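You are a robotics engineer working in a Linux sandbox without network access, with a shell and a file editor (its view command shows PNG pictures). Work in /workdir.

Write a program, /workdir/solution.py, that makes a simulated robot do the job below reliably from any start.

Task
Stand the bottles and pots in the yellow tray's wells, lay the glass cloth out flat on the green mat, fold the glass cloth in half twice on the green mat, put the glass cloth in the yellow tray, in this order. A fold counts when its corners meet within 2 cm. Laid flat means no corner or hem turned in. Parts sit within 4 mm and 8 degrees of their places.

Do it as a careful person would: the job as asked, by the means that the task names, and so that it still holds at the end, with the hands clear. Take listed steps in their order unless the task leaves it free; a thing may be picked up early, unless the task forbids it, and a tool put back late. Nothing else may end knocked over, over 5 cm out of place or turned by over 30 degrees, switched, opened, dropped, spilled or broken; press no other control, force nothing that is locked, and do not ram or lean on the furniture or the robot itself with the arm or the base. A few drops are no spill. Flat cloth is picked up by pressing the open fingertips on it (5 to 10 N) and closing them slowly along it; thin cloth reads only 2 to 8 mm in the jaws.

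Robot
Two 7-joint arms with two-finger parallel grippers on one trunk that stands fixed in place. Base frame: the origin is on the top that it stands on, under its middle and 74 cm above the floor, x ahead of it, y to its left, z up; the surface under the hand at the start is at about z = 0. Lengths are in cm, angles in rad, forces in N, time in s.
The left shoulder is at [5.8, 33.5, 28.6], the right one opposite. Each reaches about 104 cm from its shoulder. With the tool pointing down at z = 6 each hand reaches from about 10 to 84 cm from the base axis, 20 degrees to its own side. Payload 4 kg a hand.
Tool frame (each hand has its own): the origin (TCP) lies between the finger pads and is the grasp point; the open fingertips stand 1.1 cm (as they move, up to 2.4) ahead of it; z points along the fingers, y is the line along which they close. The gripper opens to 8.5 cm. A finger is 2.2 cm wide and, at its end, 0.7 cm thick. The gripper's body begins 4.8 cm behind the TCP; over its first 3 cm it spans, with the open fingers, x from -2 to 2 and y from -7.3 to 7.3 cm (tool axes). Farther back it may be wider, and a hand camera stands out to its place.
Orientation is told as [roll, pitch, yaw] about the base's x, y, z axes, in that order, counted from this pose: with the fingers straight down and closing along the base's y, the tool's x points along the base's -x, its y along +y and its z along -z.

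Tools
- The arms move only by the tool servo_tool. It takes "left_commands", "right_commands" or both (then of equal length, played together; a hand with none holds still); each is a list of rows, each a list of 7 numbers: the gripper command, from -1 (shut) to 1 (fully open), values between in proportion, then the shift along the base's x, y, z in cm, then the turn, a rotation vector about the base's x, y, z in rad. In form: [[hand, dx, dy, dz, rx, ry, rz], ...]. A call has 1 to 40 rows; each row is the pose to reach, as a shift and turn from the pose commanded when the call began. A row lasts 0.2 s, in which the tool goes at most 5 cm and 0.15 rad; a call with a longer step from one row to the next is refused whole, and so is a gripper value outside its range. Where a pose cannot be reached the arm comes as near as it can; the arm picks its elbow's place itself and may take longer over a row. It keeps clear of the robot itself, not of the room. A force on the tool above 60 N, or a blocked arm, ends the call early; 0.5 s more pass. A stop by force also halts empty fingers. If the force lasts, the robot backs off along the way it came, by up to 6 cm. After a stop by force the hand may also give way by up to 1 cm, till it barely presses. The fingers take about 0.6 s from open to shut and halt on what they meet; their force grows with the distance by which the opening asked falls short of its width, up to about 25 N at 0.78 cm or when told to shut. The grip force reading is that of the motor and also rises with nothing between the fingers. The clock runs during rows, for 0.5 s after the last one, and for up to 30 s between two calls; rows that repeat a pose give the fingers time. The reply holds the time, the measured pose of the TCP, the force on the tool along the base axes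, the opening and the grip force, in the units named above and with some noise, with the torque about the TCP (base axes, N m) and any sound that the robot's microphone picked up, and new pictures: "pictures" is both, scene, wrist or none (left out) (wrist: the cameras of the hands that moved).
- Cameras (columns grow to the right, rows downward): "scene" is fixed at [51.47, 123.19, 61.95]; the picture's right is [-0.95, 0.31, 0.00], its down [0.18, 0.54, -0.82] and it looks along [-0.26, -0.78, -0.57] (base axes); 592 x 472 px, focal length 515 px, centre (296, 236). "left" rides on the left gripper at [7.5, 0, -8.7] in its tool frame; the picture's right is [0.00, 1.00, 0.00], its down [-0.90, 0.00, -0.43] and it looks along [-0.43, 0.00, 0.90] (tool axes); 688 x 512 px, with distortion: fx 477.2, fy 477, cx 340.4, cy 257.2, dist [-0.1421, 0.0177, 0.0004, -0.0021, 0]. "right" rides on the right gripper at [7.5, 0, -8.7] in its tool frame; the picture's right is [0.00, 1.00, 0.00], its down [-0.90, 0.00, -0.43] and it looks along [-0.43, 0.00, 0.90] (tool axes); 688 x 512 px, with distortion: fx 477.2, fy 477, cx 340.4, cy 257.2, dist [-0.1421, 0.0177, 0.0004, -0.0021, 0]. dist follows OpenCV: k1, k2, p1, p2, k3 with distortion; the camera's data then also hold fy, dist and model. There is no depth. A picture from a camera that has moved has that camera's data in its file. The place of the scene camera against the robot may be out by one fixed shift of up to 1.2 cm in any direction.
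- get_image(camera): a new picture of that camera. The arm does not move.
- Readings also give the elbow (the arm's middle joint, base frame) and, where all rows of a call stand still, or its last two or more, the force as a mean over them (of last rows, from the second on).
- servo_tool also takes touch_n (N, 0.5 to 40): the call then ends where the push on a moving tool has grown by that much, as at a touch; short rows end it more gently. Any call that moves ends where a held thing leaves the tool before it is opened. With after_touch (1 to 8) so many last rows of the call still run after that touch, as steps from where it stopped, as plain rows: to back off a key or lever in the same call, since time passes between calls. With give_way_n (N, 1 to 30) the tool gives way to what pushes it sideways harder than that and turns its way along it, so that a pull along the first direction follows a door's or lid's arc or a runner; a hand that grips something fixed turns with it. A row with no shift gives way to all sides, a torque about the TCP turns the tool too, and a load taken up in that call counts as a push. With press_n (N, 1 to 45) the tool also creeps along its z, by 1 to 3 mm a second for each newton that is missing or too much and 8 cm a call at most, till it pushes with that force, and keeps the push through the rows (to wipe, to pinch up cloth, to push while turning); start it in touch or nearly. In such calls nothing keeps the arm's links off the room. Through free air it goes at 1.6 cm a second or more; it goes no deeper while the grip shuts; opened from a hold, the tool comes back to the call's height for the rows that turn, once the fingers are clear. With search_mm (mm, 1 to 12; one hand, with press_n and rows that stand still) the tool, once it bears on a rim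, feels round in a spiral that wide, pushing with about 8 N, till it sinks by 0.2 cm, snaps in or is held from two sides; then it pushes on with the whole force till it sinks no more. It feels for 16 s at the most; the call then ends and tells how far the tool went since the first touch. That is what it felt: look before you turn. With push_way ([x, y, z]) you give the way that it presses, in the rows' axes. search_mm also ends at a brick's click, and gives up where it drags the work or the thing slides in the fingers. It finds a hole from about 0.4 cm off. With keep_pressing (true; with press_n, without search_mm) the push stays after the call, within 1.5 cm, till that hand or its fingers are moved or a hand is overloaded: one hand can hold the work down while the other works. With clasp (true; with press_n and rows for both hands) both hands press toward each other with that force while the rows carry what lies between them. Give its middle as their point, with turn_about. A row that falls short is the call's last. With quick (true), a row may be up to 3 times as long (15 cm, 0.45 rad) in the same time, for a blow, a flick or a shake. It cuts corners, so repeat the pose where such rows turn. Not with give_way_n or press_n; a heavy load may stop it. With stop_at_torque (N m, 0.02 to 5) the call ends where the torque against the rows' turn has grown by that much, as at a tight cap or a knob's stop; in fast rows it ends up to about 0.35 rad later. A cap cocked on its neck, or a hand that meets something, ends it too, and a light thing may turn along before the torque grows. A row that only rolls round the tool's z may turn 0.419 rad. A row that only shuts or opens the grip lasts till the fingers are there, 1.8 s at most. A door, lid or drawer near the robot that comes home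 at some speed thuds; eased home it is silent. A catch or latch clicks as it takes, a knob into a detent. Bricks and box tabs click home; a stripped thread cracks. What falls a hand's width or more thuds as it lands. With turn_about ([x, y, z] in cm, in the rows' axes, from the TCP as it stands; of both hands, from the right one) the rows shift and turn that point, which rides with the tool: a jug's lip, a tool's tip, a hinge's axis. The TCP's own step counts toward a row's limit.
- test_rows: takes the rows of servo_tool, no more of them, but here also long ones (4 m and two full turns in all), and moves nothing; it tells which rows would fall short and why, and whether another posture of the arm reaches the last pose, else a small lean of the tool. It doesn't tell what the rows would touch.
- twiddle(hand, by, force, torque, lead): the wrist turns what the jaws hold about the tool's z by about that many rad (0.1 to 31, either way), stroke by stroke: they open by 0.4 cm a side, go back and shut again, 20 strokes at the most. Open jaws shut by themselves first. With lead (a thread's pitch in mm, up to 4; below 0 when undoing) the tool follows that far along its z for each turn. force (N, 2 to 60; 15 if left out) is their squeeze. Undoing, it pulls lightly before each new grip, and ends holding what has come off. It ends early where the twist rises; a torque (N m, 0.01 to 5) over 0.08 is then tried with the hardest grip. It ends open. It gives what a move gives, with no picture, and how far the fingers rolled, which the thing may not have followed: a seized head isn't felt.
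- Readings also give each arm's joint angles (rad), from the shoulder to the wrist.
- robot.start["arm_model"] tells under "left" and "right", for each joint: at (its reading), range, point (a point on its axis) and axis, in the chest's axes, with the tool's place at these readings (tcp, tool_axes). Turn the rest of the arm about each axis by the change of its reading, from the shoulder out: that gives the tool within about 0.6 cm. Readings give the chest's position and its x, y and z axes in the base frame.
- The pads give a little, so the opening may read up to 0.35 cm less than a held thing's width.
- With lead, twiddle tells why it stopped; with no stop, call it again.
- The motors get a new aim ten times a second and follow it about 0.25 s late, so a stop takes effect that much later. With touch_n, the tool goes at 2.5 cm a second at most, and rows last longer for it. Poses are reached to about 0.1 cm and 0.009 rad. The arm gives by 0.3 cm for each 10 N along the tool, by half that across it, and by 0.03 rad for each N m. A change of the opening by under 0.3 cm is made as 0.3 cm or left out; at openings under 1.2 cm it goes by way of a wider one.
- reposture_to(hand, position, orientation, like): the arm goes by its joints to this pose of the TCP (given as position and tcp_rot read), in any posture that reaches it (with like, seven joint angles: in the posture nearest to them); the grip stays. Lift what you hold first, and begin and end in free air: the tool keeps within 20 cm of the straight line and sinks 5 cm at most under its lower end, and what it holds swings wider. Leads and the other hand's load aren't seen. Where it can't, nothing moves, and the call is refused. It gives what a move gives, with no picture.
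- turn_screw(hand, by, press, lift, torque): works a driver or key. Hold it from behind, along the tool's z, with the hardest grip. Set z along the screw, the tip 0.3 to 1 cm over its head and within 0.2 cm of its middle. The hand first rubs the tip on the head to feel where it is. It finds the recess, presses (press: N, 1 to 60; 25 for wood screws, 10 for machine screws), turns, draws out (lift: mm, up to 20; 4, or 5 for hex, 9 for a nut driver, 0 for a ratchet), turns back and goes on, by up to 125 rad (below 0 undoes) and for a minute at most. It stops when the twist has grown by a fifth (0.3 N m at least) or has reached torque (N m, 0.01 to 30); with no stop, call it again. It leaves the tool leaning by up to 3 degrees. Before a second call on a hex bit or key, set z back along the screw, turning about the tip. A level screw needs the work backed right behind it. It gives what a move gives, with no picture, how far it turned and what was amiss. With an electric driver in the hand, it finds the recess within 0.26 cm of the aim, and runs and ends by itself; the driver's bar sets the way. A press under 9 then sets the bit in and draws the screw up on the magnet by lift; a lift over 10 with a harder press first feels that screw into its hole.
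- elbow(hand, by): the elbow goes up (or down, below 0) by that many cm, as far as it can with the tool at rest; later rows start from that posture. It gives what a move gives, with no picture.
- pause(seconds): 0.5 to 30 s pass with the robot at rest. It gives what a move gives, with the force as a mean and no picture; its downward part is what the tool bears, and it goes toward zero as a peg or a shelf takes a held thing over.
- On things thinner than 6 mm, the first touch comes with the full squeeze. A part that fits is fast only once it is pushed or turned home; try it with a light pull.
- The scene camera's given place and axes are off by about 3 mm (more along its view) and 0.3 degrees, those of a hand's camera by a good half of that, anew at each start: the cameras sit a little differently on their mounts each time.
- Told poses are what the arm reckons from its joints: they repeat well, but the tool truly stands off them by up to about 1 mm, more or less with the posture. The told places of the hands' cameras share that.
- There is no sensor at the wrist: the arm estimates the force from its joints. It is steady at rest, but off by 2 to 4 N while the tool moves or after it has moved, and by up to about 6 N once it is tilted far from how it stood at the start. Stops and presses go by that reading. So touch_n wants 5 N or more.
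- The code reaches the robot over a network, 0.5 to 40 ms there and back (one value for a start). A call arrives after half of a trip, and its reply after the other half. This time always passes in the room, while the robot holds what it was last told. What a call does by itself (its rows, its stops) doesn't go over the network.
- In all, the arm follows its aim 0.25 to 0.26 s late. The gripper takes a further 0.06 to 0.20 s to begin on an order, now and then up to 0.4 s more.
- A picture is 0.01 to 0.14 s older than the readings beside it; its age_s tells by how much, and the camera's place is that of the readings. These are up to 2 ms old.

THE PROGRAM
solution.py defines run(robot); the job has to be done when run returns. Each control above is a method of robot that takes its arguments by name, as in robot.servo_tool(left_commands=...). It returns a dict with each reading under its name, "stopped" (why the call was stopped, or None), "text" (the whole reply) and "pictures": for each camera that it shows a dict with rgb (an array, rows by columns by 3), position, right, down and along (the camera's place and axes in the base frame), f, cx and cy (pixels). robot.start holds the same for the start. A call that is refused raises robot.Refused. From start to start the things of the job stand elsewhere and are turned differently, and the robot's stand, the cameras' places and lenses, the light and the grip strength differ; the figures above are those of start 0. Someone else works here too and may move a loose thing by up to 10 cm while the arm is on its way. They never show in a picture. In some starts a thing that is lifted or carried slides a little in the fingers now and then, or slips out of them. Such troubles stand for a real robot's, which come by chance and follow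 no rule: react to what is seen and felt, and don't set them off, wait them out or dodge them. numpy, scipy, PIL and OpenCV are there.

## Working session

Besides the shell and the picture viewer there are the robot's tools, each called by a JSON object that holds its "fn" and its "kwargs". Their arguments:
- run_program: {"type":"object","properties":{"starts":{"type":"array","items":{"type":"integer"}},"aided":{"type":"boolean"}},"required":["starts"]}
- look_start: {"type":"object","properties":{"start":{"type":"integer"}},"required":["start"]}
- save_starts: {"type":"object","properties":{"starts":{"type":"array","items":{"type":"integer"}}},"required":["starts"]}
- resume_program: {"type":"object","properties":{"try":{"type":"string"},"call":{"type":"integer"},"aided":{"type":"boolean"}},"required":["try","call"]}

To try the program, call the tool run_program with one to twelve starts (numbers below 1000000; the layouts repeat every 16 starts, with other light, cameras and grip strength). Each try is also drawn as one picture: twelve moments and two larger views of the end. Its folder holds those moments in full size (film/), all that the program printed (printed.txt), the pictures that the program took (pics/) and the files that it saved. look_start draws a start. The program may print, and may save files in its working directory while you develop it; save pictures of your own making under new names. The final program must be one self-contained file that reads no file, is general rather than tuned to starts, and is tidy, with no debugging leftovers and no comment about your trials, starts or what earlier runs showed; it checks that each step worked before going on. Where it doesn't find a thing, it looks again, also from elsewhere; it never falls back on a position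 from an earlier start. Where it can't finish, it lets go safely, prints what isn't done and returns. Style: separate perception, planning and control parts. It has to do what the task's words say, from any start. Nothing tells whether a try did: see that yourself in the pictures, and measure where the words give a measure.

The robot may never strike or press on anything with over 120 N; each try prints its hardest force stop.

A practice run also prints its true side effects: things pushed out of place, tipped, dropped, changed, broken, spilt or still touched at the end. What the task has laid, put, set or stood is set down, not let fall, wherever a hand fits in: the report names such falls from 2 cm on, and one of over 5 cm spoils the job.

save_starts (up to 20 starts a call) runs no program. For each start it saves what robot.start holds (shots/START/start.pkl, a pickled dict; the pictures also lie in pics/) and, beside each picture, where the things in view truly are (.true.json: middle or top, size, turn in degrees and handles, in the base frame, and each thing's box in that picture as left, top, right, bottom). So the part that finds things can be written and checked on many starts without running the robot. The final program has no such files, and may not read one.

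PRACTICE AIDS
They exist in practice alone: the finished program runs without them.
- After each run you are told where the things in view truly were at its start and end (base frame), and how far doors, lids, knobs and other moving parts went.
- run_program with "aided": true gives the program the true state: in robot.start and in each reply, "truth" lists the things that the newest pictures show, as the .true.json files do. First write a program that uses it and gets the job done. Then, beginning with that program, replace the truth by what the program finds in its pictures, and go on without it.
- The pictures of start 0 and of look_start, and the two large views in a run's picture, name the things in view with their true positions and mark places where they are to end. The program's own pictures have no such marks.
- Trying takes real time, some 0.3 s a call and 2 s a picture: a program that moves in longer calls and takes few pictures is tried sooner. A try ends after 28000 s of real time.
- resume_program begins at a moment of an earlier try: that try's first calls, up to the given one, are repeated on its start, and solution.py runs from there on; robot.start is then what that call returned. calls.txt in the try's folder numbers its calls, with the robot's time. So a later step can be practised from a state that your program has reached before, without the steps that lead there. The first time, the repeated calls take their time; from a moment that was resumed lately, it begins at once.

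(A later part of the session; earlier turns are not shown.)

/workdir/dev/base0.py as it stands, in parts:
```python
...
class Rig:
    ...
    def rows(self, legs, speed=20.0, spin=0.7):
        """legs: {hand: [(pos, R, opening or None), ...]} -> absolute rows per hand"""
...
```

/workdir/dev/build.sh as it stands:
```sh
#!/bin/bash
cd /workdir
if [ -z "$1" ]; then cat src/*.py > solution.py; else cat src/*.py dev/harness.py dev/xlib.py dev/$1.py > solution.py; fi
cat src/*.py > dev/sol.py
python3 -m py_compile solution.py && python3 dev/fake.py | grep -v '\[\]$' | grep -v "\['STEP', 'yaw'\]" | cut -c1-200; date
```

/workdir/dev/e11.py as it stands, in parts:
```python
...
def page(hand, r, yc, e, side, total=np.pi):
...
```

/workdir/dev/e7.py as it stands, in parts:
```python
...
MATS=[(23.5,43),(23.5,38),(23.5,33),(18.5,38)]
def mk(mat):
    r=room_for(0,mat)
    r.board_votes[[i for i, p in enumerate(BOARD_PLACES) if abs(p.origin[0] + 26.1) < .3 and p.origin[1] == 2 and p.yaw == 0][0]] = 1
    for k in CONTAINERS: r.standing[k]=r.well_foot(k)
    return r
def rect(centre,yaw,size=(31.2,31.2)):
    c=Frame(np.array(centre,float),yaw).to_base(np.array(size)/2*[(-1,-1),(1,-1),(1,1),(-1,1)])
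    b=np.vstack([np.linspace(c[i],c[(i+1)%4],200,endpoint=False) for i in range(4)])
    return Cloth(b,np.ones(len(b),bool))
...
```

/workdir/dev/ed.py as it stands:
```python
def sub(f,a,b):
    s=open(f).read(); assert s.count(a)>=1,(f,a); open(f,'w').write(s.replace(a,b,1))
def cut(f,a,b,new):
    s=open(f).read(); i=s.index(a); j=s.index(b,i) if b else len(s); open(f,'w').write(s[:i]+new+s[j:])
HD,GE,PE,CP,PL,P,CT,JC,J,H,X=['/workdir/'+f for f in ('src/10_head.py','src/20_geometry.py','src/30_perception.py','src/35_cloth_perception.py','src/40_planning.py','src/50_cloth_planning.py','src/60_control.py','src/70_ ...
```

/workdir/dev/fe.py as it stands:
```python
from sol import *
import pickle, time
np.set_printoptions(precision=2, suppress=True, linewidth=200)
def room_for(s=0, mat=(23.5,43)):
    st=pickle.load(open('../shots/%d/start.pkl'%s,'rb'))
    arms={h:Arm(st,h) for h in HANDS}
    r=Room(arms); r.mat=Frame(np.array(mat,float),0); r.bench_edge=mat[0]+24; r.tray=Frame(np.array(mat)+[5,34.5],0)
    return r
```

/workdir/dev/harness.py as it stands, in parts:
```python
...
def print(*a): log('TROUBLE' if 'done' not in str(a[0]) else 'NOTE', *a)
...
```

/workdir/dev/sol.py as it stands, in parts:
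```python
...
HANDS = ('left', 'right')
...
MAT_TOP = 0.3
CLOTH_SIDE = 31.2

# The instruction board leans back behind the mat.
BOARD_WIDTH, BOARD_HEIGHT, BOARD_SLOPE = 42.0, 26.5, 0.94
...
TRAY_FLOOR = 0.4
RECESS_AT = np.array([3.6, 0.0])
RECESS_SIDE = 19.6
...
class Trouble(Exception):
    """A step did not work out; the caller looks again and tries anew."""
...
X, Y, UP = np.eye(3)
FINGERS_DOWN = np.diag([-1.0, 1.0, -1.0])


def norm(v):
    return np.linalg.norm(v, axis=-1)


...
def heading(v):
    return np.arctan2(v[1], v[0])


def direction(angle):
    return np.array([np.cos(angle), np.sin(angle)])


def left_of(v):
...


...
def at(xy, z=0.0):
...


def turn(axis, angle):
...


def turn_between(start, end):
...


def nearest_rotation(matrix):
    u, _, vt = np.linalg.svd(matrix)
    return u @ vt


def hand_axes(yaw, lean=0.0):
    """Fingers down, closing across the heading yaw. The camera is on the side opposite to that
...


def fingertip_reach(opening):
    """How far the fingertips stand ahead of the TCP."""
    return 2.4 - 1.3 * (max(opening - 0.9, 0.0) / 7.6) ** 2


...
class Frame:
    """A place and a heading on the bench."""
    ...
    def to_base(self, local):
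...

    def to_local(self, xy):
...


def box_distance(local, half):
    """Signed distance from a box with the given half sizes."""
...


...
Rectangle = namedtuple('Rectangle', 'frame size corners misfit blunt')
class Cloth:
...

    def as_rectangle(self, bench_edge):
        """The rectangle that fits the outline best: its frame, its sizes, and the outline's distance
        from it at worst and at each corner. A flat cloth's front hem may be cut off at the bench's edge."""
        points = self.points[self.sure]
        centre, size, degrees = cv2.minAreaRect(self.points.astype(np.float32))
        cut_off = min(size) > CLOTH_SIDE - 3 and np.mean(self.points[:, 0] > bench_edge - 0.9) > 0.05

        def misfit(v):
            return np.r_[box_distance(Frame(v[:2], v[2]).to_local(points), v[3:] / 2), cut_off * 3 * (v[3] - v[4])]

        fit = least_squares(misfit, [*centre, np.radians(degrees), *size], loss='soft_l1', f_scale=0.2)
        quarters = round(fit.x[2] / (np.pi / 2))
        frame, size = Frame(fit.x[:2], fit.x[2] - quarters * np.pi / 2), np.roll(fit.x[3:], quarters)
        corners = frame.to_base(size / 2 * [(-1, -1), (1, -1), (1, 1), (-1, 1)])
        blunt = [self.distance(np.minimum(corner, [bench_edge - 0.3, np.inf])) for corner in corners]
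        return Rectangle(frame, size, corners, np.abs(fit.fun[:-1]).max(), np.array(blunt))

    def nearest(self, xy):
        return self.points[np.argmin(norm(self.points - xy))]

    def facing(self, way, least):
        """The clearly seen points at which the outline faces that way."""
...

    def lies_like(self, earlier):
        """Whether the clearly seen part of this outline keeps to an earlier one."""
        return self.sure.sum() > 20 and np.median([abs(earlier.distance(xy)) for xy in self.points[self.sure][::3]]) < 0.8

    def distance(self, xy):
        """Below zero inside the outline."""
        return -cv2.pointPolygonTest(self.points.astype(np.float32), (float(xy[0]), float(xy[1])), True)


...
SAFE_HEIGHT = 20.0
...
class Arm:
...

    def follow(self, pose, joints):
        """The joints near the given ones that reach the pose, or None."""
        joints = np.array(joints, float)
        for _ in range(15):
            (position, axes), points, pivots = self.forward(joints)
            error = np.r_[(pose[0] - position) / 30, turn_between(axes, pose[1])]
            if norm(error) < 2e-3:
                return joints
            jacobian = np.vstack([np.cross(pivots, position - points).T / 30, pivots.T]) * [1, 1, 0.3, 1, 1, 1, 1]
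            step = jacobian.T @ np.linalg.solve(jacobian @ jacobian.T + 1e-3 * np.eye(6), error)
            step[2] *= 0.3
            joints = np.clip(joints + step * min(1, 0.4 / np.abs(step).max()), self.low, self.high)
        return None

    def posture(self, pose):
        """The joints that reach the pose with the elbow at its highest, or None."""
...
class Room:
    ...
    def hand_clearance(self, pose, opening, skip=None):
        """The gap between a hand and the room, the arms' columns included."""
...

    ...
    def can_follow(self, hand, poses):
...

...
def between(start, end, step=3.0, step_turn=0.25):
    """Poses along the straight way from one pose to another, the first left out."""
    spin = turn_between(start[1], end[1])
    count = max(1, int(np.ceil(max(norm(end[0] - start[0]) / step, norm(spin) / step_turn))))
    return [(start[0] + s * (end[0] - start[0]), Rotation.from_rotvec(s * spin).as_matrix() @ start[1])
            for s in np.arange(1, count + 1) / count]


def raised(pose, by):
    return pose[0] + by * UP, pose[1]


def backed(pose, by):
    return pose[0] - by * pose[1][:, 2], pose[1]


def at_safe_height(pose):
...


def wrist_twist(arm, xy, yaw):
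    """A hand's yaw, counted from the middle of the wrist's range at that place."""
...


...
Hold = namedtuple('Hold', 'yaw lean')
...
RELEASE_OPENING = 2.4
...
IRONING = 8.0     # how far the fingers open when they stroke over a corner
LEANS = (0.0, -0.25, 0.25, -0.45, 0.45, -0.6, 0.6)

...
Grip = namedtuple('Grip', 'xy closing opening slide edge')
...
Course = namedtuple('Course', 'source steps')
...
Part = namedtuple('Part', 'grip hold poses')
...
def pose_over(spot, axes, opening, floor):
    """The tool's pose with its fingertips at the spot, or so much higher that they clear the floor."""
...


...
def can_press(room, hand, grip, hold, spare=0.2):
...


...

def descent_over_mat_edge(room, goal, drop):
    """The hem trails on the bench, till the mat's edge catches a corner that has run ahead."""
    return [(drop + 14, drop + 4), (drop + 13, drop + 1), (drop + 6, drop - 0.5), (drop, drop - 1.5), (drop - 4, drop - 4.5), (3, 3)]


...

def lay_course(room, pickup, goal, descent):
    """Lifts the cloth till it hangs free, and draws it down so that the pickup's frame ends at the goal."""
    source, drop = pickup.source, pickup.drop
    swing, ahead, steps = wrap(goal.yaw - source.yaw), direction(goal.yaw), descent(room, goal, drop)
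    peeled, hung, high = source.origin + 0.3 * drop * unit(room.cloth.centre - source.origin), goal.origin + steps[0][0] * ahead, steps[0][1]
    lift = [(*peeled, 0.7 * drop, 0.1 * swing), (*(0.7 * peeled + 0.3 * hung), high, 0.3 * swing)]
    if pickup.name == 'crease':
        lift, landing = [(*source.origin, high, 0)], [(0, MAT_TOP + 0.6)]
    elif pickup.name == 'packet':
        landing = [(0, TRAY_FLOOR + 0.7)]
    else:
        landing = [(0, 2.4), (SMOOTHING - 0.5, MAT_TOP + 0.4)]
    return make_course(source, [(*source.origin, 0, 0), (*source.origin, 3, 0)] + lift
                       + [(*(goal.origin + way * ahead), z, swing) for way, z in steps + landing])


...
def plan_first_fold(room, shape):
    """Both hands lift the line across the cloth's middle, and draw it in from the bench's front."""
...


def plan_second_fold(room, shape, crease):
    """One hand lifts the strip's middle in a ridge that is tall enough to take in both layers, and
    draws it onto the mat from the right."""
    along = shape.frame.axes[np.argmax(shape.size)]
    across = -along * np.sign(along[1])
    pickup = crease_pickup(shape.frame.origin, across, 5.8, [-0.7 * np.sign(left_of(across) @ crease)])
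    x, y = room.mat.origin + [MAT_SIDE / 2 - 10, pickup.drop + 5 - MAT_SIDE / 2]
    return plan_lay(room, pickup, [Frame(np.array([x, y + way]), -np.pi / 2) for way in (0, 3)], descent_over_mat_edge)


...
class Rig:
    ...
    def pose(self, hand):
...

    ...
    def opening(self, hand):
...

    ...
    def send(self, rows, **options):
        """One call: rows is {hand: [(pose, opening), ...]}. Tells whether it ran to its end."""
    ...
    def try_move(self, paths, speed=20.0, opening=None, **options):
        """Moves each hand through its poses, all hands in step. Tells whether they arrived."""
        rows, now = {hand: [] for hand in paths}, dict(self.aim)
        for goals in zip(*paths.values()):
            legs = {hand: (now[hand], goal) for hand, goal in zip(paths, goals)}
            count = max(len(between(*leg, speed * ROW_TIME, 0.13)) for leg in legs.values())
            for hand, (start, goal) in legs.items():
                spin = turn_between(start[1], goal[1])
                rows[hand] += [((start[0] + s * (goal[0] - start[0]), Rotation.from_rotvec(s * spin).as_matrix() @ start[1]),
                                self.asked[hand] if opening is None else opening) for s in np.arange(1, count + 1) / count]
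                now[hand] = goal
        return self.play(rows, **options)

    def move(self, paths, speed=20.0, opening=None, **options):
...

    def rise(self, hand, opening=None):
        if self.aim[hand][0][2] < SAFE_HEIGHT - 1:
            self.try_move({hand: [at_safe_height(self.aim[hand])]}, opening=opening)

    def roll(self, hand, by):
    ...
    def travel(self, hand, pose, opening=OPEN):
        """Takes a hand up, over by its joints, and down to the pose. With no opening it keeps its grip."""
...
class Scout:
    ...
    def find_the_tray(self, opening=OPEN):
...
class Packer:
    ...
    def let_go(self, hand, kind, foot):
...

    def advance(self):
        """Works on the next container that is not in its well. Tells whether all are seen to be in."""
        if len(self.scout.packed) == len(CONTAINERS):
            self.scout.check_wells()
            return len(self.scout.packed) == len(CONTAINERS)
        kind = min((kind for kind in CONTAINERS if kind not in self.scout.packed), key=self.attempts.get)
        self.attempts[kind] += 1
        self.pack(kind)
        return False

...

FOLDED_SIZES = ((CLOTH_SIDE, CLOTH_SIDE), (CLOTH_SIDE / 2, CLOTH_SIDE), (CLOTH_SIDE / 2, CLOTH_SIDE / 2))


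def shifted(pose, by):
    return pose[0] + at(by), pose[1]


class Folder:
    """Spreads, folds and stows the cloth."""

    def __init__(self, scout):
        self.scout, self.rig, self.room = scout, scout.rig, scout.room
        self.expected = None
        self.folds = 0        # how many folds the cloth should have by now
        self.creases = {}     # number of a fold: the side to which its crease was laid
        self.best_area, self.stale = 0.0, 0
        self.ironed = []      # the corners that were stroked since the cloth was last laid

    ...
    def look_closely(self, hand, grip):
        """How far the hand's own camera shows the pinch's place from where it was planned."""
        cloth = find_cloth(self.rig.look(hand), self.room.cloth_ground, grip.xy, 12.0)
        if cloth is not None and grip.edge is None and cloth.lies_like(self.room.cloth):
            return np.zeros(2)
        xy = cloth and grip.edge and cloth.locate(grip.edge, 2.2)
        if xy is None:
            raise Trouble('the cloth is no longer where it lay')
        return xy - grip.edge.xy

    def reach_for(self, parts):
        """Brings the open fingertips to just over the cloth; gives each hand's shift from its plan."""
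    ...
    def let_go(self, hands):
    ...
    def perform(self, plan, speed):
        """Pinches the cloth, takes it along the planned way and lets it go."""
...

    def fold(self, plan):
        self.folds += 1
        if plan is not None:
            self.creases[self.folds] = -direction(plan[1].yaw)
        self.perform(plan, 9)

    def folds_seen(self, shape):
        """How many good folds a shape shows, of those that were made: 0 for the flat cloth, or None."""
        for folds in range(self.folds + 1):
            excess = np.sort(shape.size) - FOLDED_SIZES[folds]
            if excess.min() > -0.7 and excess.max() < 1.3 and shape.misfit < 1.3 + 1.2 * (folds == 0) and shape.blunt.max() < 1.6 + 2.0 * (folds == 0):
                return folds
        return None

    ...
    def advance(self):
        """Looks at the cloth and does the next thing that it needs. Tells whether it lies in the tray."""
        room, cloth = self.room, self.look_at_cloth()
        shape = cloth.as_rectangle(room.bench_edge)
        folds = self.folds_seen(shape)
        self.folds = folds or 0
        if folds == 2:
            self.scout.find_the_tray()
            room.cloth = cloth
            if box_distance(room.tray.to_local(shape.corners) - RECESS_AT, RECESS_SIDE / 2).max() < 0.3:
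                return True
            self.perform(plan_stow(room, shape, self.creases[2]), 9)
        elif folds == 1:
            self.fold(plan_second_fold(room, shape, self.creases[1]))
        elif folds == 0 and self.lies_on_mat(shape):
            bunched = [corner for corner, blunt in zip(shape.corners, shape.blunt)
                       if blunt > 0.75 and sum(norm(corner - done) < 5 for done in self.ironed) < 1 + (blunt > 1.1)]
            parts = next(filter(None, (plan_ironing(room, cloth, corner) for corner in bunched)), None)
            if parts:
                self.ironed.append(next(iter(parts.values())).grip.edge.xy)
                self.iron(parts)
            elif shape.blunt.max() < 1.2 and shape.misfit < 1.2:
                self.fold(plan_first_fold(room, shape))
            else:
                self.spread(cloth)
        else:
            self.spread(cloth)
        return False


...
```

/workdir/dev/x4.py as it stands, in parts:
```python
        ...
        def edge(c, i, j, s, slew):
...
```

View /tmp/a.png

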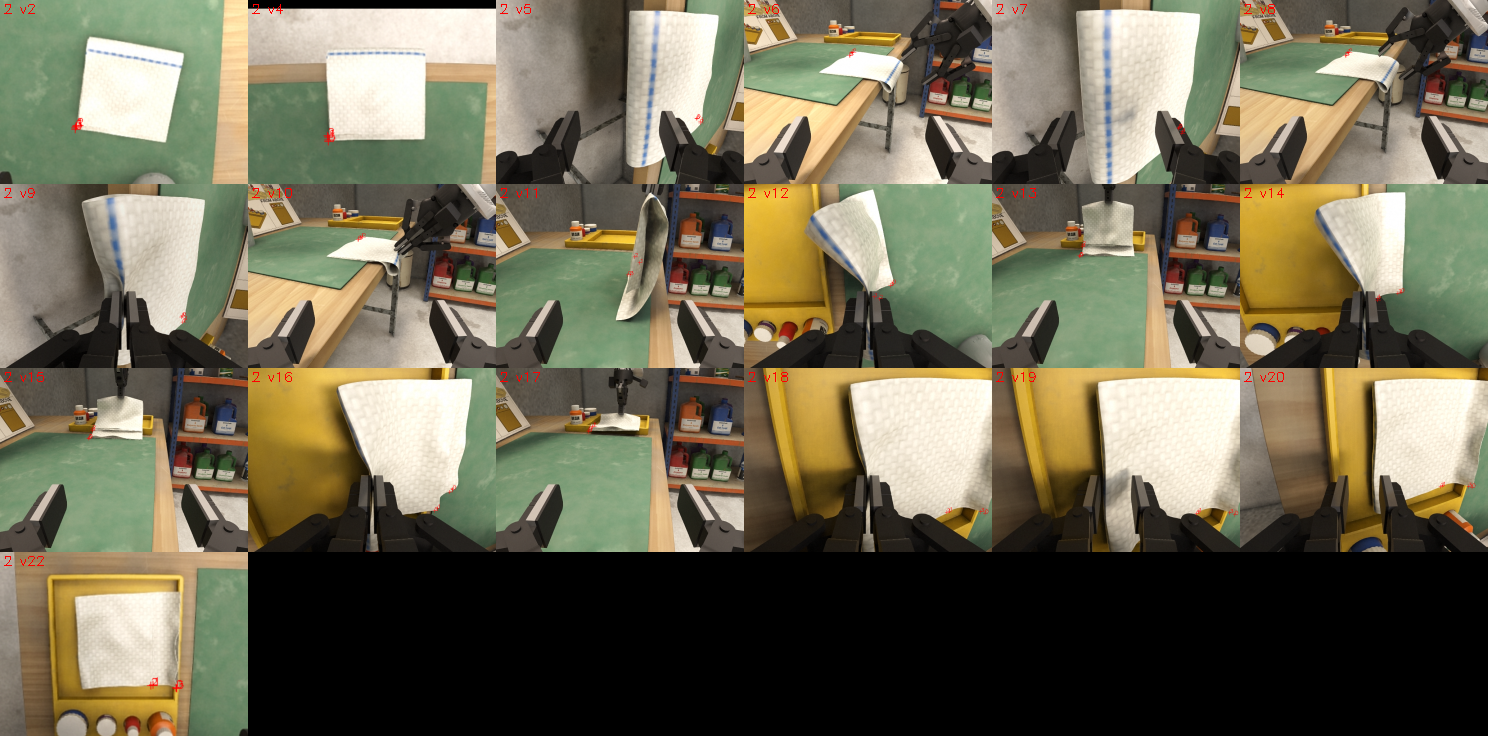

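View /tmp/c.png

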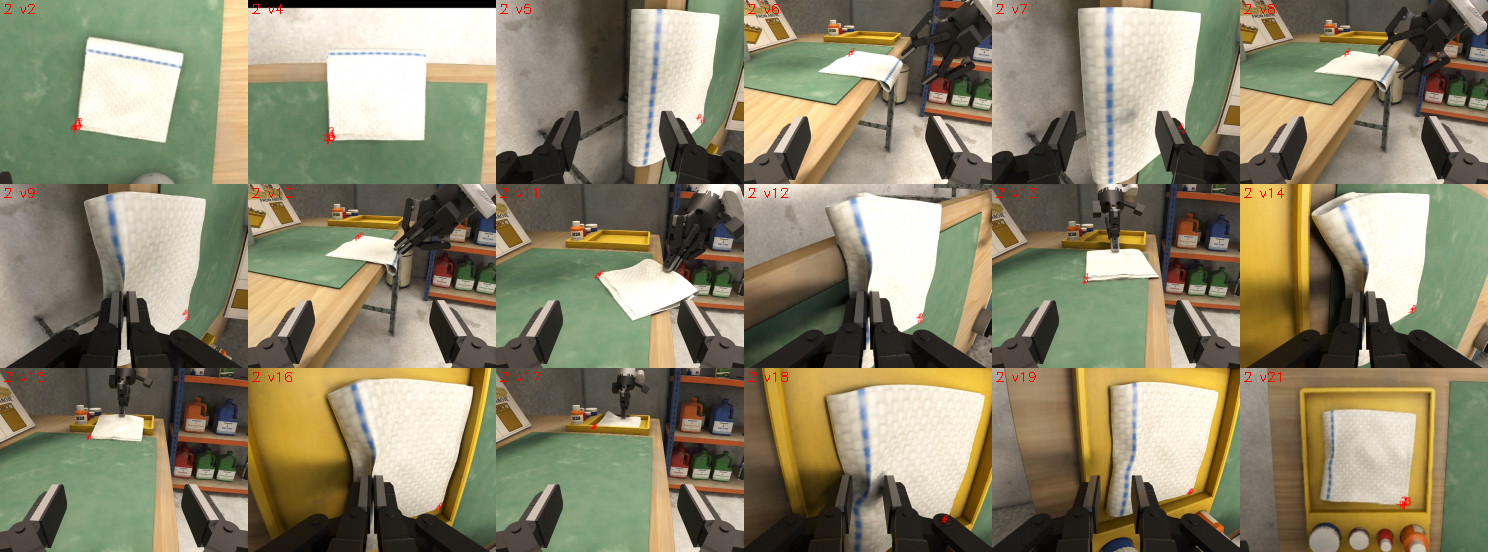

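```bash
cd /workdir; cp -r src old/src_046; cat src/70_job_containers.py | sed -n 1,135p
```

```text
# ======================================================================================
# The job: looking round
# ======================================================================================

class Scout:
    """Finds the things on the bench with the left hand's camera, and keeps the room up to date."""

    def __init__(self, rig):
        self.rig, self.room = rig, rig.room
        self.packed = set()

    def overview(self, xy, height=52.0, slant=0.4, opening=OPEN):
        """A picture of the bench round xy."""
        arm = self.rig.arms['left']
        poses = [camera_over(np.asarray(xy, float), height - lower, np.pi + aside, slant + steeper)
                 for lower in (0, 6, 12) for steeper in (0, -0.15, 0.15, -0.3) for aside in (0, 0.5, -0.5)]
        for pose in poses:
            joints = arm.posture(pose)
            if joints is not None and self.room.clearance(arm.balls(joints, OPEN)) > 4:
                self.rig.travel('left', pose, opening)
                return self.rig.look('left')
        raise Trouble(f'no view of {np.round(xy)}')

    def park(self, hand):
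        """Takes a hand out to its own side; the other one goes first if it bars the way."""
        rig, other = self.rig, HANDS[hand == HANDS[0]]
        poses = {name: (at(rig.arms[name].base + out, 30), hand_axes(np.pi)) for name, out in zip(HANDS, ([34, 22], [32, -12]))}
        if norm(rig.aim[hand][0] - poses[hand][0]) > 1:
            rig.rise(hand)
            rig.rise(other)
            if not rig.way_is_clear(hand, poses[hand]) and rig.way_is_clear(other, poses[other]):
                rig.travel(other, poses[other])
            rig.travel(hand, poses[hand])

    def find_the_mat(self):
        base = self.rig.arms['left'].base
        for offset in ((20, 5), (20, 25), (20, -15), (30, 5)):
            view = self.overview(base + offset, 58, 0.3)
            self.room.mat = find_mat(view)
            if self.room.mat is not None:
                self.room.bench_edge = find_bench_edge(view, self.room.mat)
                self.room.board_votes += board_votes(view, self.room.mat)
                return
        raise Trouble('the green mat is not to be seen')

    def search_spots(self, first):
        """Places to look at: the one nearest to the likely place, then all along the bench."""
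        spots = [(-5, 32), (-10, -34), (-2, 0), (-13, 38), (-14, -26), (5, 42), (3, -45), (-20, -42), (-20, 28)]
        return sorted(self.room.mat.to_base(spots), key=lambda spot: norm(spot - first))

    def survey(self, xy, opening=OPEN):
        """Takes over what an overview shows; gives the names of the things found."""
        view, room, found = self.overview(xy, opening=opening), self.room, set()
        room.board_votes += board_votes(view, room.mat)
        room.cloth = find_cloth(view, room.cloth_ground, xy) or room.cloth
        tray = find_tray(view)
        if tray is not None:
            room.tray = tray
            found.add('tray')
        for kind in CONTAINERS:
            xy = None if kind in self.packed else find_standing(view, kind, room.on_bench, room.cloth)
            if xy is not None:
                room.standing[kind] = at(xy, room.surface(xy))
                found.add(kind.name)
            elif kind in self.packed:
                room.standing[kind] = room.well_foot(kind)
        return found

    def find_the_tray(self, opening=OPEN):
        guess = self.room.tray.origin if self.room.tray else self.room.mat.to_base((-5, 32))
        if not any('tray' in self.survey(spot, opening) for spot in self.search_spots(guess)):
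            raise Trouble('the yellow tray is not to be seen')

    def check_wells(self):
        """Looks down into the tray, and takes over which containers stand in their wells."""
        self.find_the_tray()
        tray = self.room.tray
        view = self.overview(tray.to_base((CONTAINERS[0].well_at[0], 0)), 36, 0.2)
        caps = {kind: find_cap(view, kind, self.room.well_foot(kind)[:2], TRAY_FLOOR) for kind in CONTAINERS}
        self.packed = {kind for kind, xy in caps.items() if xy is not None and norm(xy - self.room.well_foot(kind)[:2]) < 0.7}

    def find_container(self, kind):
        guess = self.room.standing.pop(kind, at(self.room.mat.to_base((-10, -34))))[:2]
        if not any(kind.name in self.survey(spot) for spot in self.search_spots(guess)):
            raise Trouble(f'the {kind.name} is not to be seen')

    def bare_spots(self, near, opening=OPEN):
        spots = find_bare_spots(self.overview(near, opening=opening), near, self.room.on_bench)
        return [at(spot, self.room.surface(spot)) for spot in spots]

    def look_round(self):
        self.park('right')
        self.find_the_mat()
        self.calibrate()
        return True

    def calibrate(self):
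        """Finds how the left camera sits on its mount, from three views of the wells."""
        self.find_the_tray()
        tray = self.room.tray
        middle = tray.to_base((CONTAINERS[0].well_at[0], 0))
        views = [self.overview(middle - [3, 0], 58, 0.28)]
        for yaw in (tray.yaw + np.pi, tray.yaw):
            self.rig.travel('left', (at(middle + 2.5 * direction(yaw), 13.0), hand_axes(yaw)))
            views.append(self.rig.look('left'))
        result = mount_error_from(views, tray)
        if result is None:
            raise Trouble('the wells did not show clearly')
        self.rig.mount_error['left'] = self.rig.mount_error['left'] + result[0]
        self.room.tray = result[1]


# ======================================================================================
# The job: bottles and pots
# ======================================================================================

class Packer:
    """Stands the containers in their wells."""

    def __init__(self, scout):
        self.scout, self.rig, self.room = scout, scout.rig, scout.room
        self.attempts = dict.fromkeys(CONTAINERS, 0)
        self.tray_in_doubt = False
        self.taken = None   # the hand, the container and the hold, from the grip until it is let go

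    def holds(self, hand, kind):
        return abs(self.rig.opening(hand) - kind.grip_width + 0.15) < 0.5

    def check_hold(self, hand, kind):
        if not self.holds(hand, kind):
            raise Trouble(f'the {kind.name} is not in the hand')

    def take(self, hand, kind, hold, opening):
        rig, foot = self.rig, self.room.standing[kind]
        rig.travel(hand, backed(holding_pose(kind, foot, hold), 11.0), opening)
```

```bash
cd /workdir/dev; cat > p1.py <<'EOF'
from ed import *
sub(GE,'''def nearest_rotation(''','''def blend(start, end, share):
    """The pose that share of the way from one pose to another."""
    return start[0] + share * (end[0] - start[0]), Rotation.from_rotvec(share * turn_between(start[1], end[1])).as_matrix() @ start[1]


def nearest_rotation(''')
sub(GE,'''def fingertip_reach(''','''def reaching_axes(way, slope, side):
    """Fingers that point along the heading way and down by the slope, one above the other. The camera
    is to their left (side 1) or right (side -1)."""
    along, aside = at(np.cos(slope) * direction(way), -np.sin(slope)), side * at(left_of(direction(way)))
    return np.column_stack([aside, np.cross(along, aside), along])


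def fingertip_reach(''')
sub(GE,'''FINGERS_DOWN = np.diag([-1.0, 1.0, -1.0])
''','''FINGERS_DOWN = np.diag([-1.0, 1.0, -1.0])
SQUARE = np.array([(-0.5, -0.5), (0.5, -0.5), (0.5, 0.5), (-0.5, 0.5)])
''')
cut(PL,'''    spin = turn_between(start[1], end[1])
    count = max(1''','''def raised''','''    count = max(1, int(np.ceil(max(norm(end[0] - start[0]) / step, norm(turn_between(start[1], end[1])) / step_turn))))
    return [blend(start, end, share) for share in np.arange(1, count + 1) / count]


def through(poses):
    """Poses close together along the straight ways through the given ones."""
    return poses[:1] + [pose for leg in zip(poses, poses[1:]) for pose in between(*leg, 5.0)]


''')
cut(CT,'''                spin = turn_between(start[1], goal[1])''','''                now[hand] = goal''','''                rows[hand] += [(blend(start, goal, share), self.asked[hand] if opening is None else opening)
                               for share in np.arange(1, count + 1) / count]
''')
sub(CT,'''    def rise(self''','''    def ease(self, goals, opening):
        """Takes the hands to their nearby goals and the fingers to the opening, in step."""
        shares = np.r_[np.linspace(0, 1, 9)[1:], 1, 1]
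        return self.send({hand: [(blend(self.aim[hand], goal, s), (1 - s) * self.asked[hand] + s * opening) for s in shares]
                          for hand, goal in goals.items()})

    def rise(self''')
sub(HD,'''CLOTH_SIDE = 31.2
''','''CLOTH_SIDE = 31.2
FOLDED_SIZES = ((31.5, 31.5), (15.8, 31.7), (16.0, 16.0))   # of the outline, by the number of folds
''')
cut(CP,'''    def as_rectangle''','''    def nearest''','''    def as_rectangle(self, bench_edge):
        """The rectangle that fits the outline best: its frame, its sizes, and the outline's distance from it
        at worst and at each corner. Where it stands a little over the bench's edge, it has its usual depth."""
        points = self.points[self.sure]
        centre, size, degrees = cv2.minAreaRect(self.points.astype(np.float32))
        quarters = round(degrees / 90)
        size = np.roll(size, quarters)
        cut_off = np.mean(self.points[:, 0] > bench_edge - 0.9) > 0.05
        depth = next((depth for depth in FOLDED_SIZES[1] if cut_off and -1 < depth - size[0] < 7), size[0])

        def misfit(v):
            return np.r_[box_distance(Frame(v[:2], v[2]).to_local(points), v[3:] / 2), cut_off * 3 * (v[3] - depth)]

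        guess = [centre[0] + (depth - size[0]) / 2, centre[1], np.radians(degrees - 90 * quarters), depth, size[1]]
        fit = least_squares(misfit, guess, loss='soft_l1', f_scale=0.2)
        frame, size = Frame(fit.x[:2], fit.x[2]), fit.x[3:]
        corners = frame.to_base(size * SQUARE)
        blunt = [self.distance(np.minimum(corner, [bench_edge - 0.3, np.inf])) for corner in corners]
        return Rectangle(frame, size, corners, np.abs(fit.fun[:-1]).max(), np.array(blunt))

''')
cut(CP,'''    def lies_like''','''    def distance''','''    def lies_like(self, earlier):
        """Whether the clearly seen part of this outline keeps to an earlier one."""
        return self.sure.sum() < 20 or np.median([abs(earlier.distance(xy)) for xy in self.points[self.sure][::3]]) < 0.8

''')
cut(P,'''def descent_over_mat_edge''','''def lay_course''','')
sub(P,'''    elif pickup.name == 'packet':
        landing = [(0, TRAY_FLOOR + 0.7)]
''','')
cut(P,'''def plan_second_fold''',None,'''def edge_place(room, shape):
    """The place at which a folded cloth stands with one end over the bench's edge."""
    return np.array([room.bench_edge + OVERHANG - shape.size.max() / 2, room.mat.origin[1] - 8])


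def lies_over_edge(room, shape):
    return np.abs(shape.corners[1:3, 0] - room.bench_edge - OVERHANG).max() < 0.55 \\
        and shape.size[0] > shape.size[1] - 3 and abs(shape.frame.origin[1] - edge_place(room, shape)[1]) < 3


def slide_course(room, shape, goal, turned):
    """The cloth's way along the bench, on which no corner goes farther over the edge than it has to."""
    start, steps = shape.frame, []
    limits = np.array([shape.corners[:, 0].max(), room.bench_edge + OVERHANG + 0.5])
    for share in np.linspace(0, 1, 3 + min(32, int(max(norm(goal - start.origin), abs(turned) / 0.06)))):
        frame = Frame(start.origin + share * (goal - start.origin), start.yaw + share * turned)
        beyond = frame.to_base(shape.size * SQUARE)[:, 0].max() - max(limits @ (1 - share, share), limits[1])
        steps.append((frame.origin[0] - max(0.0, beyond), frame.origin[1], MAT_TOP, share * turned))
    return Course(start, np.array(steps))


def plan_slide(room, shape, goal):
    """Open fingertips that press on the cloth slide it to the goal, and turn it to lie lengthwise."""
    crosswise = shape.size[1] > shape.size[0] + 3
    turns = sorted(-shape.frame.yaw + np.array([1, -1] if crosswise else [0]) * np.pi / 2, key=abs)
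    closings = shape.frame.yaw + (np.pi / 2 if crosswise or shape.size[0] < 20 else 0) + np.array([0, 0.8, -0.8, 1.57])
    for lean, hand, turned, closing, side in product(LEANS, HANDS, turns, closings, (1, -1)):
        grip, hold = Grip(shape.frame.origin, direction(closing), 7.0, 0.0, None), Hold(closing + side * np.pi / 2, lean)
        if abs(wrist_twist(room.arms[hand], grip.xy, hold.yaw + turned / 2)) < 2.8 - abs(turned) / 2 and can_press(room, hand, grip, hold):
            poses = [pose_over(step[:3], hand_axes(hold.yaw + step[3], lean), grip.opening, MAT_TOP)
                     for step in slide_course(room, shape, goal, turned).steps]
            if is_free(room, hand, [raised(pose, -0.7) for pose in poses[::3]] + [backed(poses[-1], 5)], grip.opening):
                return {hand: Part(grip, hold, poses)}
    return None


def is_free(room, hand, poses, opening):
    return room.can_follow(hand, poses) and all(room.hand_clearance(pose, opening) > 0.2 for pose in poses)


# A hand's way with cloth that it takes by its faces, one finger under the part that stands over
# the bench's edge: the poses with open jaws before, with shut jaws, and with the jaws ajar after.
Reach = namedtuple('Reach', 'approach carry retreat')


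def pose_under(spot, axes, opening):
    """The tool's pose with the tip of its lower finger at the spot."""
    return spot - fingertip_reach(opening) * axes[:, 2] + opening / 2 * np.sign(axes[2, 1]) * axes[:, 1], axes


def first_workable(room, hand, reaches):
    return next((reach for reach in reaches if room.can_follow(hand, through(sum(reach, [])))
                 and is_free(room, hand, reach.carry + reach.retreat, RELEASE_OPENING)), None)


def page_turn(room, shape, side, slope, camera):
    """A hand takes the strip's front corner on that side, and turns it over onto the back corner."""
    frame, (length, width) = shape.frame, shape.size
    outward, aside = side * frame.axes[1], side * (width / 2 - 2.8)
    half = (room.bench_edge + 1.7 - frame.to_base((0, aside))[0]) / frame.axes[0, 0]

    def place(share):
        angle = np.pi * share
        axes = reaching_axes(heading(-outward) - 0.2 * side * np.cos(angle), slope, camera) @ turn(UP, side * angle)
        return at(frame.to_base((half * np.cos(angle), aside)), 0.35 * length * np.sin(angle) + 2.0 * share - 0.3), axes

    (start, first), (end, last) = place(0), place(1)
    under = pose_under(start + at(1.8 * outward, -2.9), first, JAW_GAP)
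    approach = [at_safe_height(shifted(under, 5 * outward)), shifted(under, 5 * outward), under]
    carry = [pose_under(*place(share), 0.0) for share in np.linspace(0, 1, 15)]
    retreat = [pose_under(end + at(way * outward, z), last, RELEASE_OPENING) for way, z in ((0, 0), (4.5, 0.4), (7, 6))]
    return Reach(approach, carry, retreat)


def plan_second_fold(room, shape):
    """Both hands take the strip's end from its two sides, and turn it over like a page."""
    reaches = {hand: first_workable(room, hand, (page_turn(room, shape, side, *way) for way in product((0.6, 0.7, 0.53), (1, -1))))
               for hand, side in zip(HANDS, (1, -1))}
    return reaches if all(reaches.values()) else None


def drag_to_tray(room, shape, camera, slope):
    """The hand takes the packet's front edge, turns the packet toward the tray and draws it in over the
    rim. It keeps low all the way, for the layers of a hanging packet would slip."""
    centre, yaw = shape.frame.origin, shape.frame.yaw
    held = (room.bench_edge + 0.8 - centre[0]) / np.cos(yaw)
    recess = room.tray.to_base(RECESS_AT)
    way = room.tray.axes[1] * np.sign(room.tray.axes[1] @ (recess - centre))
    rim, end = recess - (RECESS_SIDE / 2 + 0.5) * way, recess + (held + 0.3) * way
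    swing = heading(rim - 11 * way - centre)
    keys = [(centre + held * direction(yaw), 0.1, yaw, 0.8)] \\
        + [(centre + held * direction(angle), 2.5, angle, 0.9) for angle in np.linspace(yaw, swing, 7)] \\
        + [(rim - 11 * way, 2.8, (swing + heading(way)) / 2, 1.0), (rim - 4 * way, 5.0, heading(way), 1.1),
           (rim + 4 * way, 5.2, heading(way), slope - 0.1), (end - 3 * way, 3.7, heading(way), slope), (end, 1.3, heading(way), slope)]
    carry = [pose_under(at(xy, z), reaching_axes(angle + np.pi, steep, camera), 0.0) for xy, z, angle, steep in keys]
    under = pose_under(at(keys[0][0], -3.0), carry[0][1], JAW_GAP)
    outside = shifted(under, 4.5 * direction(yaw))
    approach = [(at(under[0], SAFE_HEIGHT), reaching_axes(yaw + np.pi, 1.3, camera)), raised(outside, 5), outside, under]
    return Reach(approach, carry, [raised(shifted(carry[-1], on * way), z) for on, z in ((0, 0.4), (1.3, 2.0), (2, 7))])


def plan_stow(room, shape):
    reach = first_workable(room, 'left', (drag_to_tray(room, shape, camera, slope) for slope, camera in product((1.15, 1.25, 1.35, 1.45, 1.55), (1, -1))))
    return reach and {'left': reach}


''')
sub(P,'''LEANS = (''','''OVERHANG = 2.7    # how far the cloth stands over the bench's edge to be taken by its faces
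JAW_GAP = 6.0     # the opening with which the fingers go round it there
LEANS = (''')
sub(PL,'''def backed(''','''def shifted(pose, by):
    return pose[0] + at(by), pose[1]


def backed(''')
cut(JC if False else J,'''FOLDED_SIZES =''','''class Folder''','')
sub(J,'''        self.creases = {}     # number of a fold: the side to which its crease was laid
''','')
sub(J,'''    def follow(self''','''    def slide(self, parts):
        """Presses the open fingertips on the cloth, and slides it along the bench under them."""
        if parts is None:
            raise Trouble('the hands find no way to slide the cloth')
        self.reach_for(parts)
        (hand, part), = parts.items()
        height, poses = self.rig.aim[hand][0][2], part.poses[:1] * 3 + part.poses + part.poses[-1:]
        self.expected = part.poses[-1][0][:2]
        self.rig.send({hand: [((at(position, height), axes), part.grip.opening) for position, axes in poses]}, press_n=8, push_way=[0, 0, -1])
        self.let_go([hand])

    def carry_from_edge(self, reaches):
        """Takes the cloth by its faces where it stands over the bench's edge, carries it and lets it go."""
        if reaches is None:
            raise Trouble('the hands find no way with the cloth')
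        rig = self.rig
        for hand in sorted(reaches):
            rig.travel(hand, reaches[hand].approach[0], JAW_GAP)
        if rig.try_move({hand: reach.approach[1:] for hand, reach in reaches.items()}, speed=8, touch_n=20):
            rig.ease({hand: reach.carry[0] for hand, reach in reaches.items()}, 0.0)
        if not all(0.08 < rig.opening(hand) < 1.2 for hand in reaches):
            rig.ease({hand: reach.approach[-1] for hand, reach in reaches.items() if rig.asked[hand] < 1} or rig.aim, JAW_GAP)
            rig.move({hand: reach.approach[-2::-1] for hand, reach in reaches.items()}, speed=8)
            raise Trouble('the cloth is not in the fingers')
        self.expected = np.mean([reach.carry[-1][0][:2] for reach in reaches.values()], axis=0)
        try:
            self.follow({hand: reach.carry[1:] for hand, reach in reaches.items()}, 9)
        except Trouble:
            self.let_go(list(reaches))
            raise
        rig.ease({hand: reach.retreat[0] for hand, reach in reaches.items()}, RELEASE_OPENING)
        rig.move({hand: reach.retreat[1:] for hand, reach in reaches.items()}, speed=5)

    def follow(self''')
cut(J,'''    def fold(self''','''    def folds_seen''','')
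sub(J,"excess.min() > -0.7 and excess.max() < 1.3","excess.min() > -1.0 and excess.max() < 0.9")
cut(J,'''        if folds == 2:''','''        elif folds == 0 and''','''        if folds == 2 and self.lies_in_tray(shape):
            return True
        if folds and not lies_over_edge(room, shape):
            self.slide(plan_slide(room, shape, edge_place(room, shape)))
        elif folds == 2:
            self.scout.find_the_tray()
            self.carry_from_edge(plan_stow(room, shape))
        elif folds == 1:
            self.folds = 2
            self.carry_from_edge(plan_second_fold(room, shape))
''')
sub(J,'''                self.fold(plan_first_fold(room, shape))''','''                self.folds = 1
                self.perform(plan_first_fold(room, shape), 9)''')
sub(J,'''    def advance(self''','''    def lies_in_tray(self, shape):
        return box_distance(self.room.tray.to_local(shape.corners) - RECESS_AT, RECESS_SIDE / 2).max() < 0.3

    def advance(self''')
sub(J,"if cloth is not None and grip.edge is None and cloth.lies_like(self.room.cloth):","if cloth is not None and grip.edge is None and cloth.distance(grip.xy) < 0 and cloth.lies_like(self.room.cloth):")
EOF
python3 p1.py; cat > e12.py <<'EOF'
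from e7 import *
for mat in MATS:
    r=mk(mat); print(mat)
    for dy,yaw in ((-4,0.03),(0,-0.1)):
        sh=rect((r.bench_edge-12.5,max(37,mat[1]+dy)),yaw,(15.8,31.7)).as_rectangle(r.bench_edge); t=time.time(); p=plan_slide(r,sh,edge_place(r,sh))
        print('  slide',p and {h:(q.grip.closing,q.hold,len(q.poses)) for h,q in p.items()},'%.1fs'%(time.time()-t))
    out=[]
    for dy,yaw in product((-3,0,3),(-0.06,0.06)):
        sh=rect((r.bench_edge+2.7-15.85,mat[1]-8+dy),yaw,(31.7,15.8)).as_rectangle(1000); t=time.time(); p=plan_second_fold(r,sh)
        out.append('%s %.1fs'%(p and ['%.2f'%np.arcsin(-q.carry[0][1][2,2]) for q in p.values()],time.time()-t))
    print('  f2',out)
    sh=rect((r.bench_edge-20.2,mat[1]-8),0.1,(16,16)).as_rectangle(r.bench_edge); t=time.time(); p=plan_slide(r,sh,edge_place(r,sh))
    print('  slide',p and {h:(q.grip.closing,q.hold,len(q.poses)) for h,q in p.items()},'%.1fs'%(time.time()-t))
    out=[]
    for dy,yaw,ty in product((-3,3),(-0.06,0.06),(-0.1,0.1)):
        r.tray.yaw=ty
        sh=rect((r.bench_edge+2.7-8,mat[1]-8+dy),yaw,(16,16)).as_rectangle(1000); t=time.time(); p=plan_stow(r,sh)
        out.append('%s %.1fs'%(p and ['%.2f'%np.arcsin(-q.carry[-1][1][2,2]) for q in p.values()],time.time()-t))
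    print('  stow',out)
EOF
./build.sh x15; python3 e12.py
```

```text
unused: ['cs', 'do_cloth', 'filmed', 'scene', 'side_camera', 'slerp', 'swivel', 'tb']
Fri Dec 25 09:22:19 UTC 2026
(23.5, 43)
  slide {'left': (array([-0.03,  1.  ]), Hold(yaw=np.float64(3.1715953877451017), lean=0.0), 28)} 0.0s
  slide {'left': (array([0.1, 1. ]), Hold(yaw=np.float64(3.041595388617831), lean=0.0), 27)} 0.0s
  f2 ['None 0.3s', "['0.60', '0.60'] 0.2s", 'None 0.4s', "['0.60', '0.60'] 0.2s", 'None 0.3s', "['0.60', '0.60'] 0.2s"]
  slide {'left': (array([-0.1 ,  0.99]), Hold(yaw=np.float64(3.2417625676397326), lean=-0.25), 17)} 0.1s
  stow ["['1.25'] 0.3s", "['1.25'] 0.3s", "['1.25'] 0.3s", "['1.25'] 0.3s", "['1.25'] 0.3s", "['1.25'] 0.3s", "['1.25'] 0.3s", "['1.25'] 0.3s"]
(23.5, 38)
  slide {'left': (array([-0.03,  1.  ]), Hold(yaw=np.float64(3.171595387745257), lean=0.0), 28)} 0.0s
  slide {'left': (array([0.1, 1. ]), Hold(yaw=np.float64(3.0415953886175755), lean=0.0), 27)} 0.0s
  f2 ['None 0.3s', 'None 0.5s', 'None 0.3s', "['0.60', '0.60'] 0.2s", 'None 0.3s', "['0.60', '0.60'] 0.2s"]
  slide {'right': (array([-0.1 ,  0.99]), Hold(yaw=np.float64(3.241762567639702), lean=0.0), 17)} 0.0s
  stow ["['1.25'] 0.3s", "['1.25'] 0.3s", "['1.25'] 0.4s", "['1.25'] 0.3s", "['1.25'] 0.3s", "['1.25'] 0.5s", "['1.25'] 0.3s", "['1.25'] 0.4s"]
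(23.5, 33)
  slide {'left': (array([-0.03,  1.  ]), Hold(yaw=np.float64(3.171595387745257), lean=0.0), 28)} 0.0s
  slide {'left': (array([0.1, 1. ]), Hold(yaw=np.float64(3.0415953886176057), lean=0.0), 27)} 0.0s
  f2 ['None 0.6s', 'None 0.4s', 'None 0.4s', 'None 0.5s', 'None 0.3s', "['0.60', '0.70'] 0.3s"]
  slide {'right': (array([-0.1 ,  0.99]), Hold(yaw=np.float64(3.241736678949331), lean=0.0), 17)} 0.0s
  stow ["['1.25'] 0.3s", "['1.25'] 0.3s", "['1.25'] 0.3s", "['1.25'] 0.3s", "['1.25'] 0.3s", "['1.25'] 0.3s", "['1.25'] 0.3s", "['1.25'] 0.3s"]
(18.5, 38)
  slide {'left': (array([0.7 , 0.72]), Hold(yaw=np.float64(2.3715953877450264), lean=-0.25), 28)} 0.1s
  slide {'left': (array([0.1, 1. ]), Hold(yaw=np.float64(3.0415953886174494), lean=-0.25), 27)} 0.0s
  f2 ['None 0.3s', 'None 0.5s', 'None 0.3s', 'None 0.6s', 'None 0.3s', 'None 0.3s']
  slide {'right': (array([-0.1 ,  0.99]), Hold(yaw=np.float64(3.2417481240057837), lean=0.0), 17)} 0.0s
  stow ["['1.25'] 0.3s", "['1.25'] 0.3s", "['1.25'] 0.3s", "['1.25'] 0.3s", "['1.25'] 0.3s", "['1.25'] 0.3s", "['1.25'] 0.3s", "['1.25'] 0.3s"]
```

```bash
cd /workdir/dev; cat > e13.py <<'EOF'
from e7 import *
for mat in (MATS[0],MATS[3]):
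    r=mk(mat); print(mat)
    sh=rect((r.bench_edge+2.7-15.85,mat[1]-8),-0.06,(31.7,15.8)).as_rectangle(1000)
    for hand,side,cam in (('right',-1,-1),('right',-1,1),('left',1,-1)):
        q=page_turn(r,sh,side,0.6,cam); poses=through(sum(q,[]))[::-1]; arm=r.arms[hand]
        j=arm.posture(poses[0]); print(hand,cam)
        for k,p in enumerate(poses):
            j=None if j is None else arm.follow(p,j)
            if j is None: print('  fail',k,len(poses)); break
            if k%5==0 or k==len(poses)-1: print('  ',k,p[0],j,'%.1f'%r.hand_clearance(p,2.4))
EOF
python3 e13.py
```

```text
(23.5, 43)
right -1
   0 [18.14 22.61 10.02] [ 1.39  0.77  0.    2.3  -0.08 -0.9   1.58] 4.3
   5 [18.77 28.88  5.38] [ 1.39  0.92 -0.02  2.09 -0.1  -0.84  1.38] 0.5
   10 [30.47 28.14 13.01] [ 0.92  0.77 -0.15  1.95  0.59 -0.55  0.05] 13.1
   15 [46.08 27.23  8.4 ] [ 0.55  1.04 -0.24  1.46  1.69 -0.6  -1.74] 29.9
   20 [48.91 24.9   0.3 ] [ 0.49  1.22 -0.23  1.34  1.75 -0.67 -2.34] 34.2
   25 [48.76 22.41 20.  ] [ 0.46  0.84 -0.21  1.42  2.   -0.79 -2.76] 35.1
right 1
   0 [18.14 22.61 10.02] [ 1.39  0.77  0.    2.3  -0.08 -0.9  -1.56] 6.0
   5 [18.77 28.88  5.38] [ 1.39  0.92 -0.02  2.09 -0.1  -0.84 -1.76] 3.6
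  fail 10 26
left -1
   0 [20.36 49.2  10.02] [-1.32  0.84  0.    1.93 -0.33  1.32  1.43] 7.4
   5 [20.21 42.9   5.38] [-1.27  0.92  0.01  2.12 -0.41  1.07  1.3 ] 7.1
   10 [31.45 42.27 13.01] [-0.9   0.77  0.05  1.91 -0.53  1.38 -0.01] 12.7
   15 [46.45 41.34  8.4 ] [-0.58  1.04  0.09  1.4  -0.63  1.57 -1.3 ] 10.5
   20 [49.56 45.81  0.3 ] [-0.59  1.29  0.12  1.07 -0.62  1.66 -1.97] 5.3
   24 [49.56 45.81 20.  ] [-0.59  0.97  0.12  1.09 -0.63  1.92 -2.13] 21.2
(18.5, 38)
right -1
   0 [13.14 17.61 10.02] [ 1.54  0.77  0.    2.48 -0.22 -1.08  1.54] 0.6
   5 [13.77 23.88  5.38] [ 1.51  0.91 -0.01  2.26 -0.21 -1.01  1.35] 1.7
   10 [25.47 23.14 13.01] [ 0.99  0.7  -0.11  2.18  0.44 -0.71  0.17] 12.3
   15 [41.08 22.23  8.4 ] [ 0.54  0.94 -0.2   1.74  1.42 -0.65 -1.43] 26.8
   20 [43.76 17.41  0.3 ] [ 0.42  1.13 -0.2   1.68  1.5  -0.72 -1.97] 32.6
   24 [43.76 17.41 20.  ] [ 0.42  0.71 -0.19  1.69  1.84 -0.78 -2.54] 32.6
right 1
   0 [13.14 17.61 10.02] [ 1.54  0.77  0.    2.48 -0.22 -1.08 -1.6 ] 2.2
   5 [13.77 23.88  5.38] [ 1.51  0.91 -0.01  2.26 -0.21 -1.01 -1.79] 1.7
   10 [25.47 23.14 13.01] [ 0.99  0.7  -0.11  2.18  0.44 -0.71 -2.97] 12.3
  fail 11 25
left -1
   0 [15.36 44.2  10.02] [-1.42  0.79  0.    2.13 -0.26  1.19  1.5 ] 6.0
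   5 [15.21 37.9   5.38] [-1.38  0.92  0.01  2.31 -0.35  0.89  1.39] 2.7
   10 [26.45 37.27 13.01] [-0.93  0.71  0.05  2.15 -0.53  1.24  0.08] 10.3
   15 [41.45 36.34  8.4 ] [-0.55  0.95  0.09  1.68 -0.65  1.41 -1.2 ] 10.5
   20 [44.41 38.32  0.3 ] [-0.52  1.16  0.11  1.47 -0.67  1.43 -1.84] 6.8
   25 [44.56 40.81 20.  ] [-0.56  0.83  0.12  1.42 -0.61  1.76 -2.04] 21.2
```

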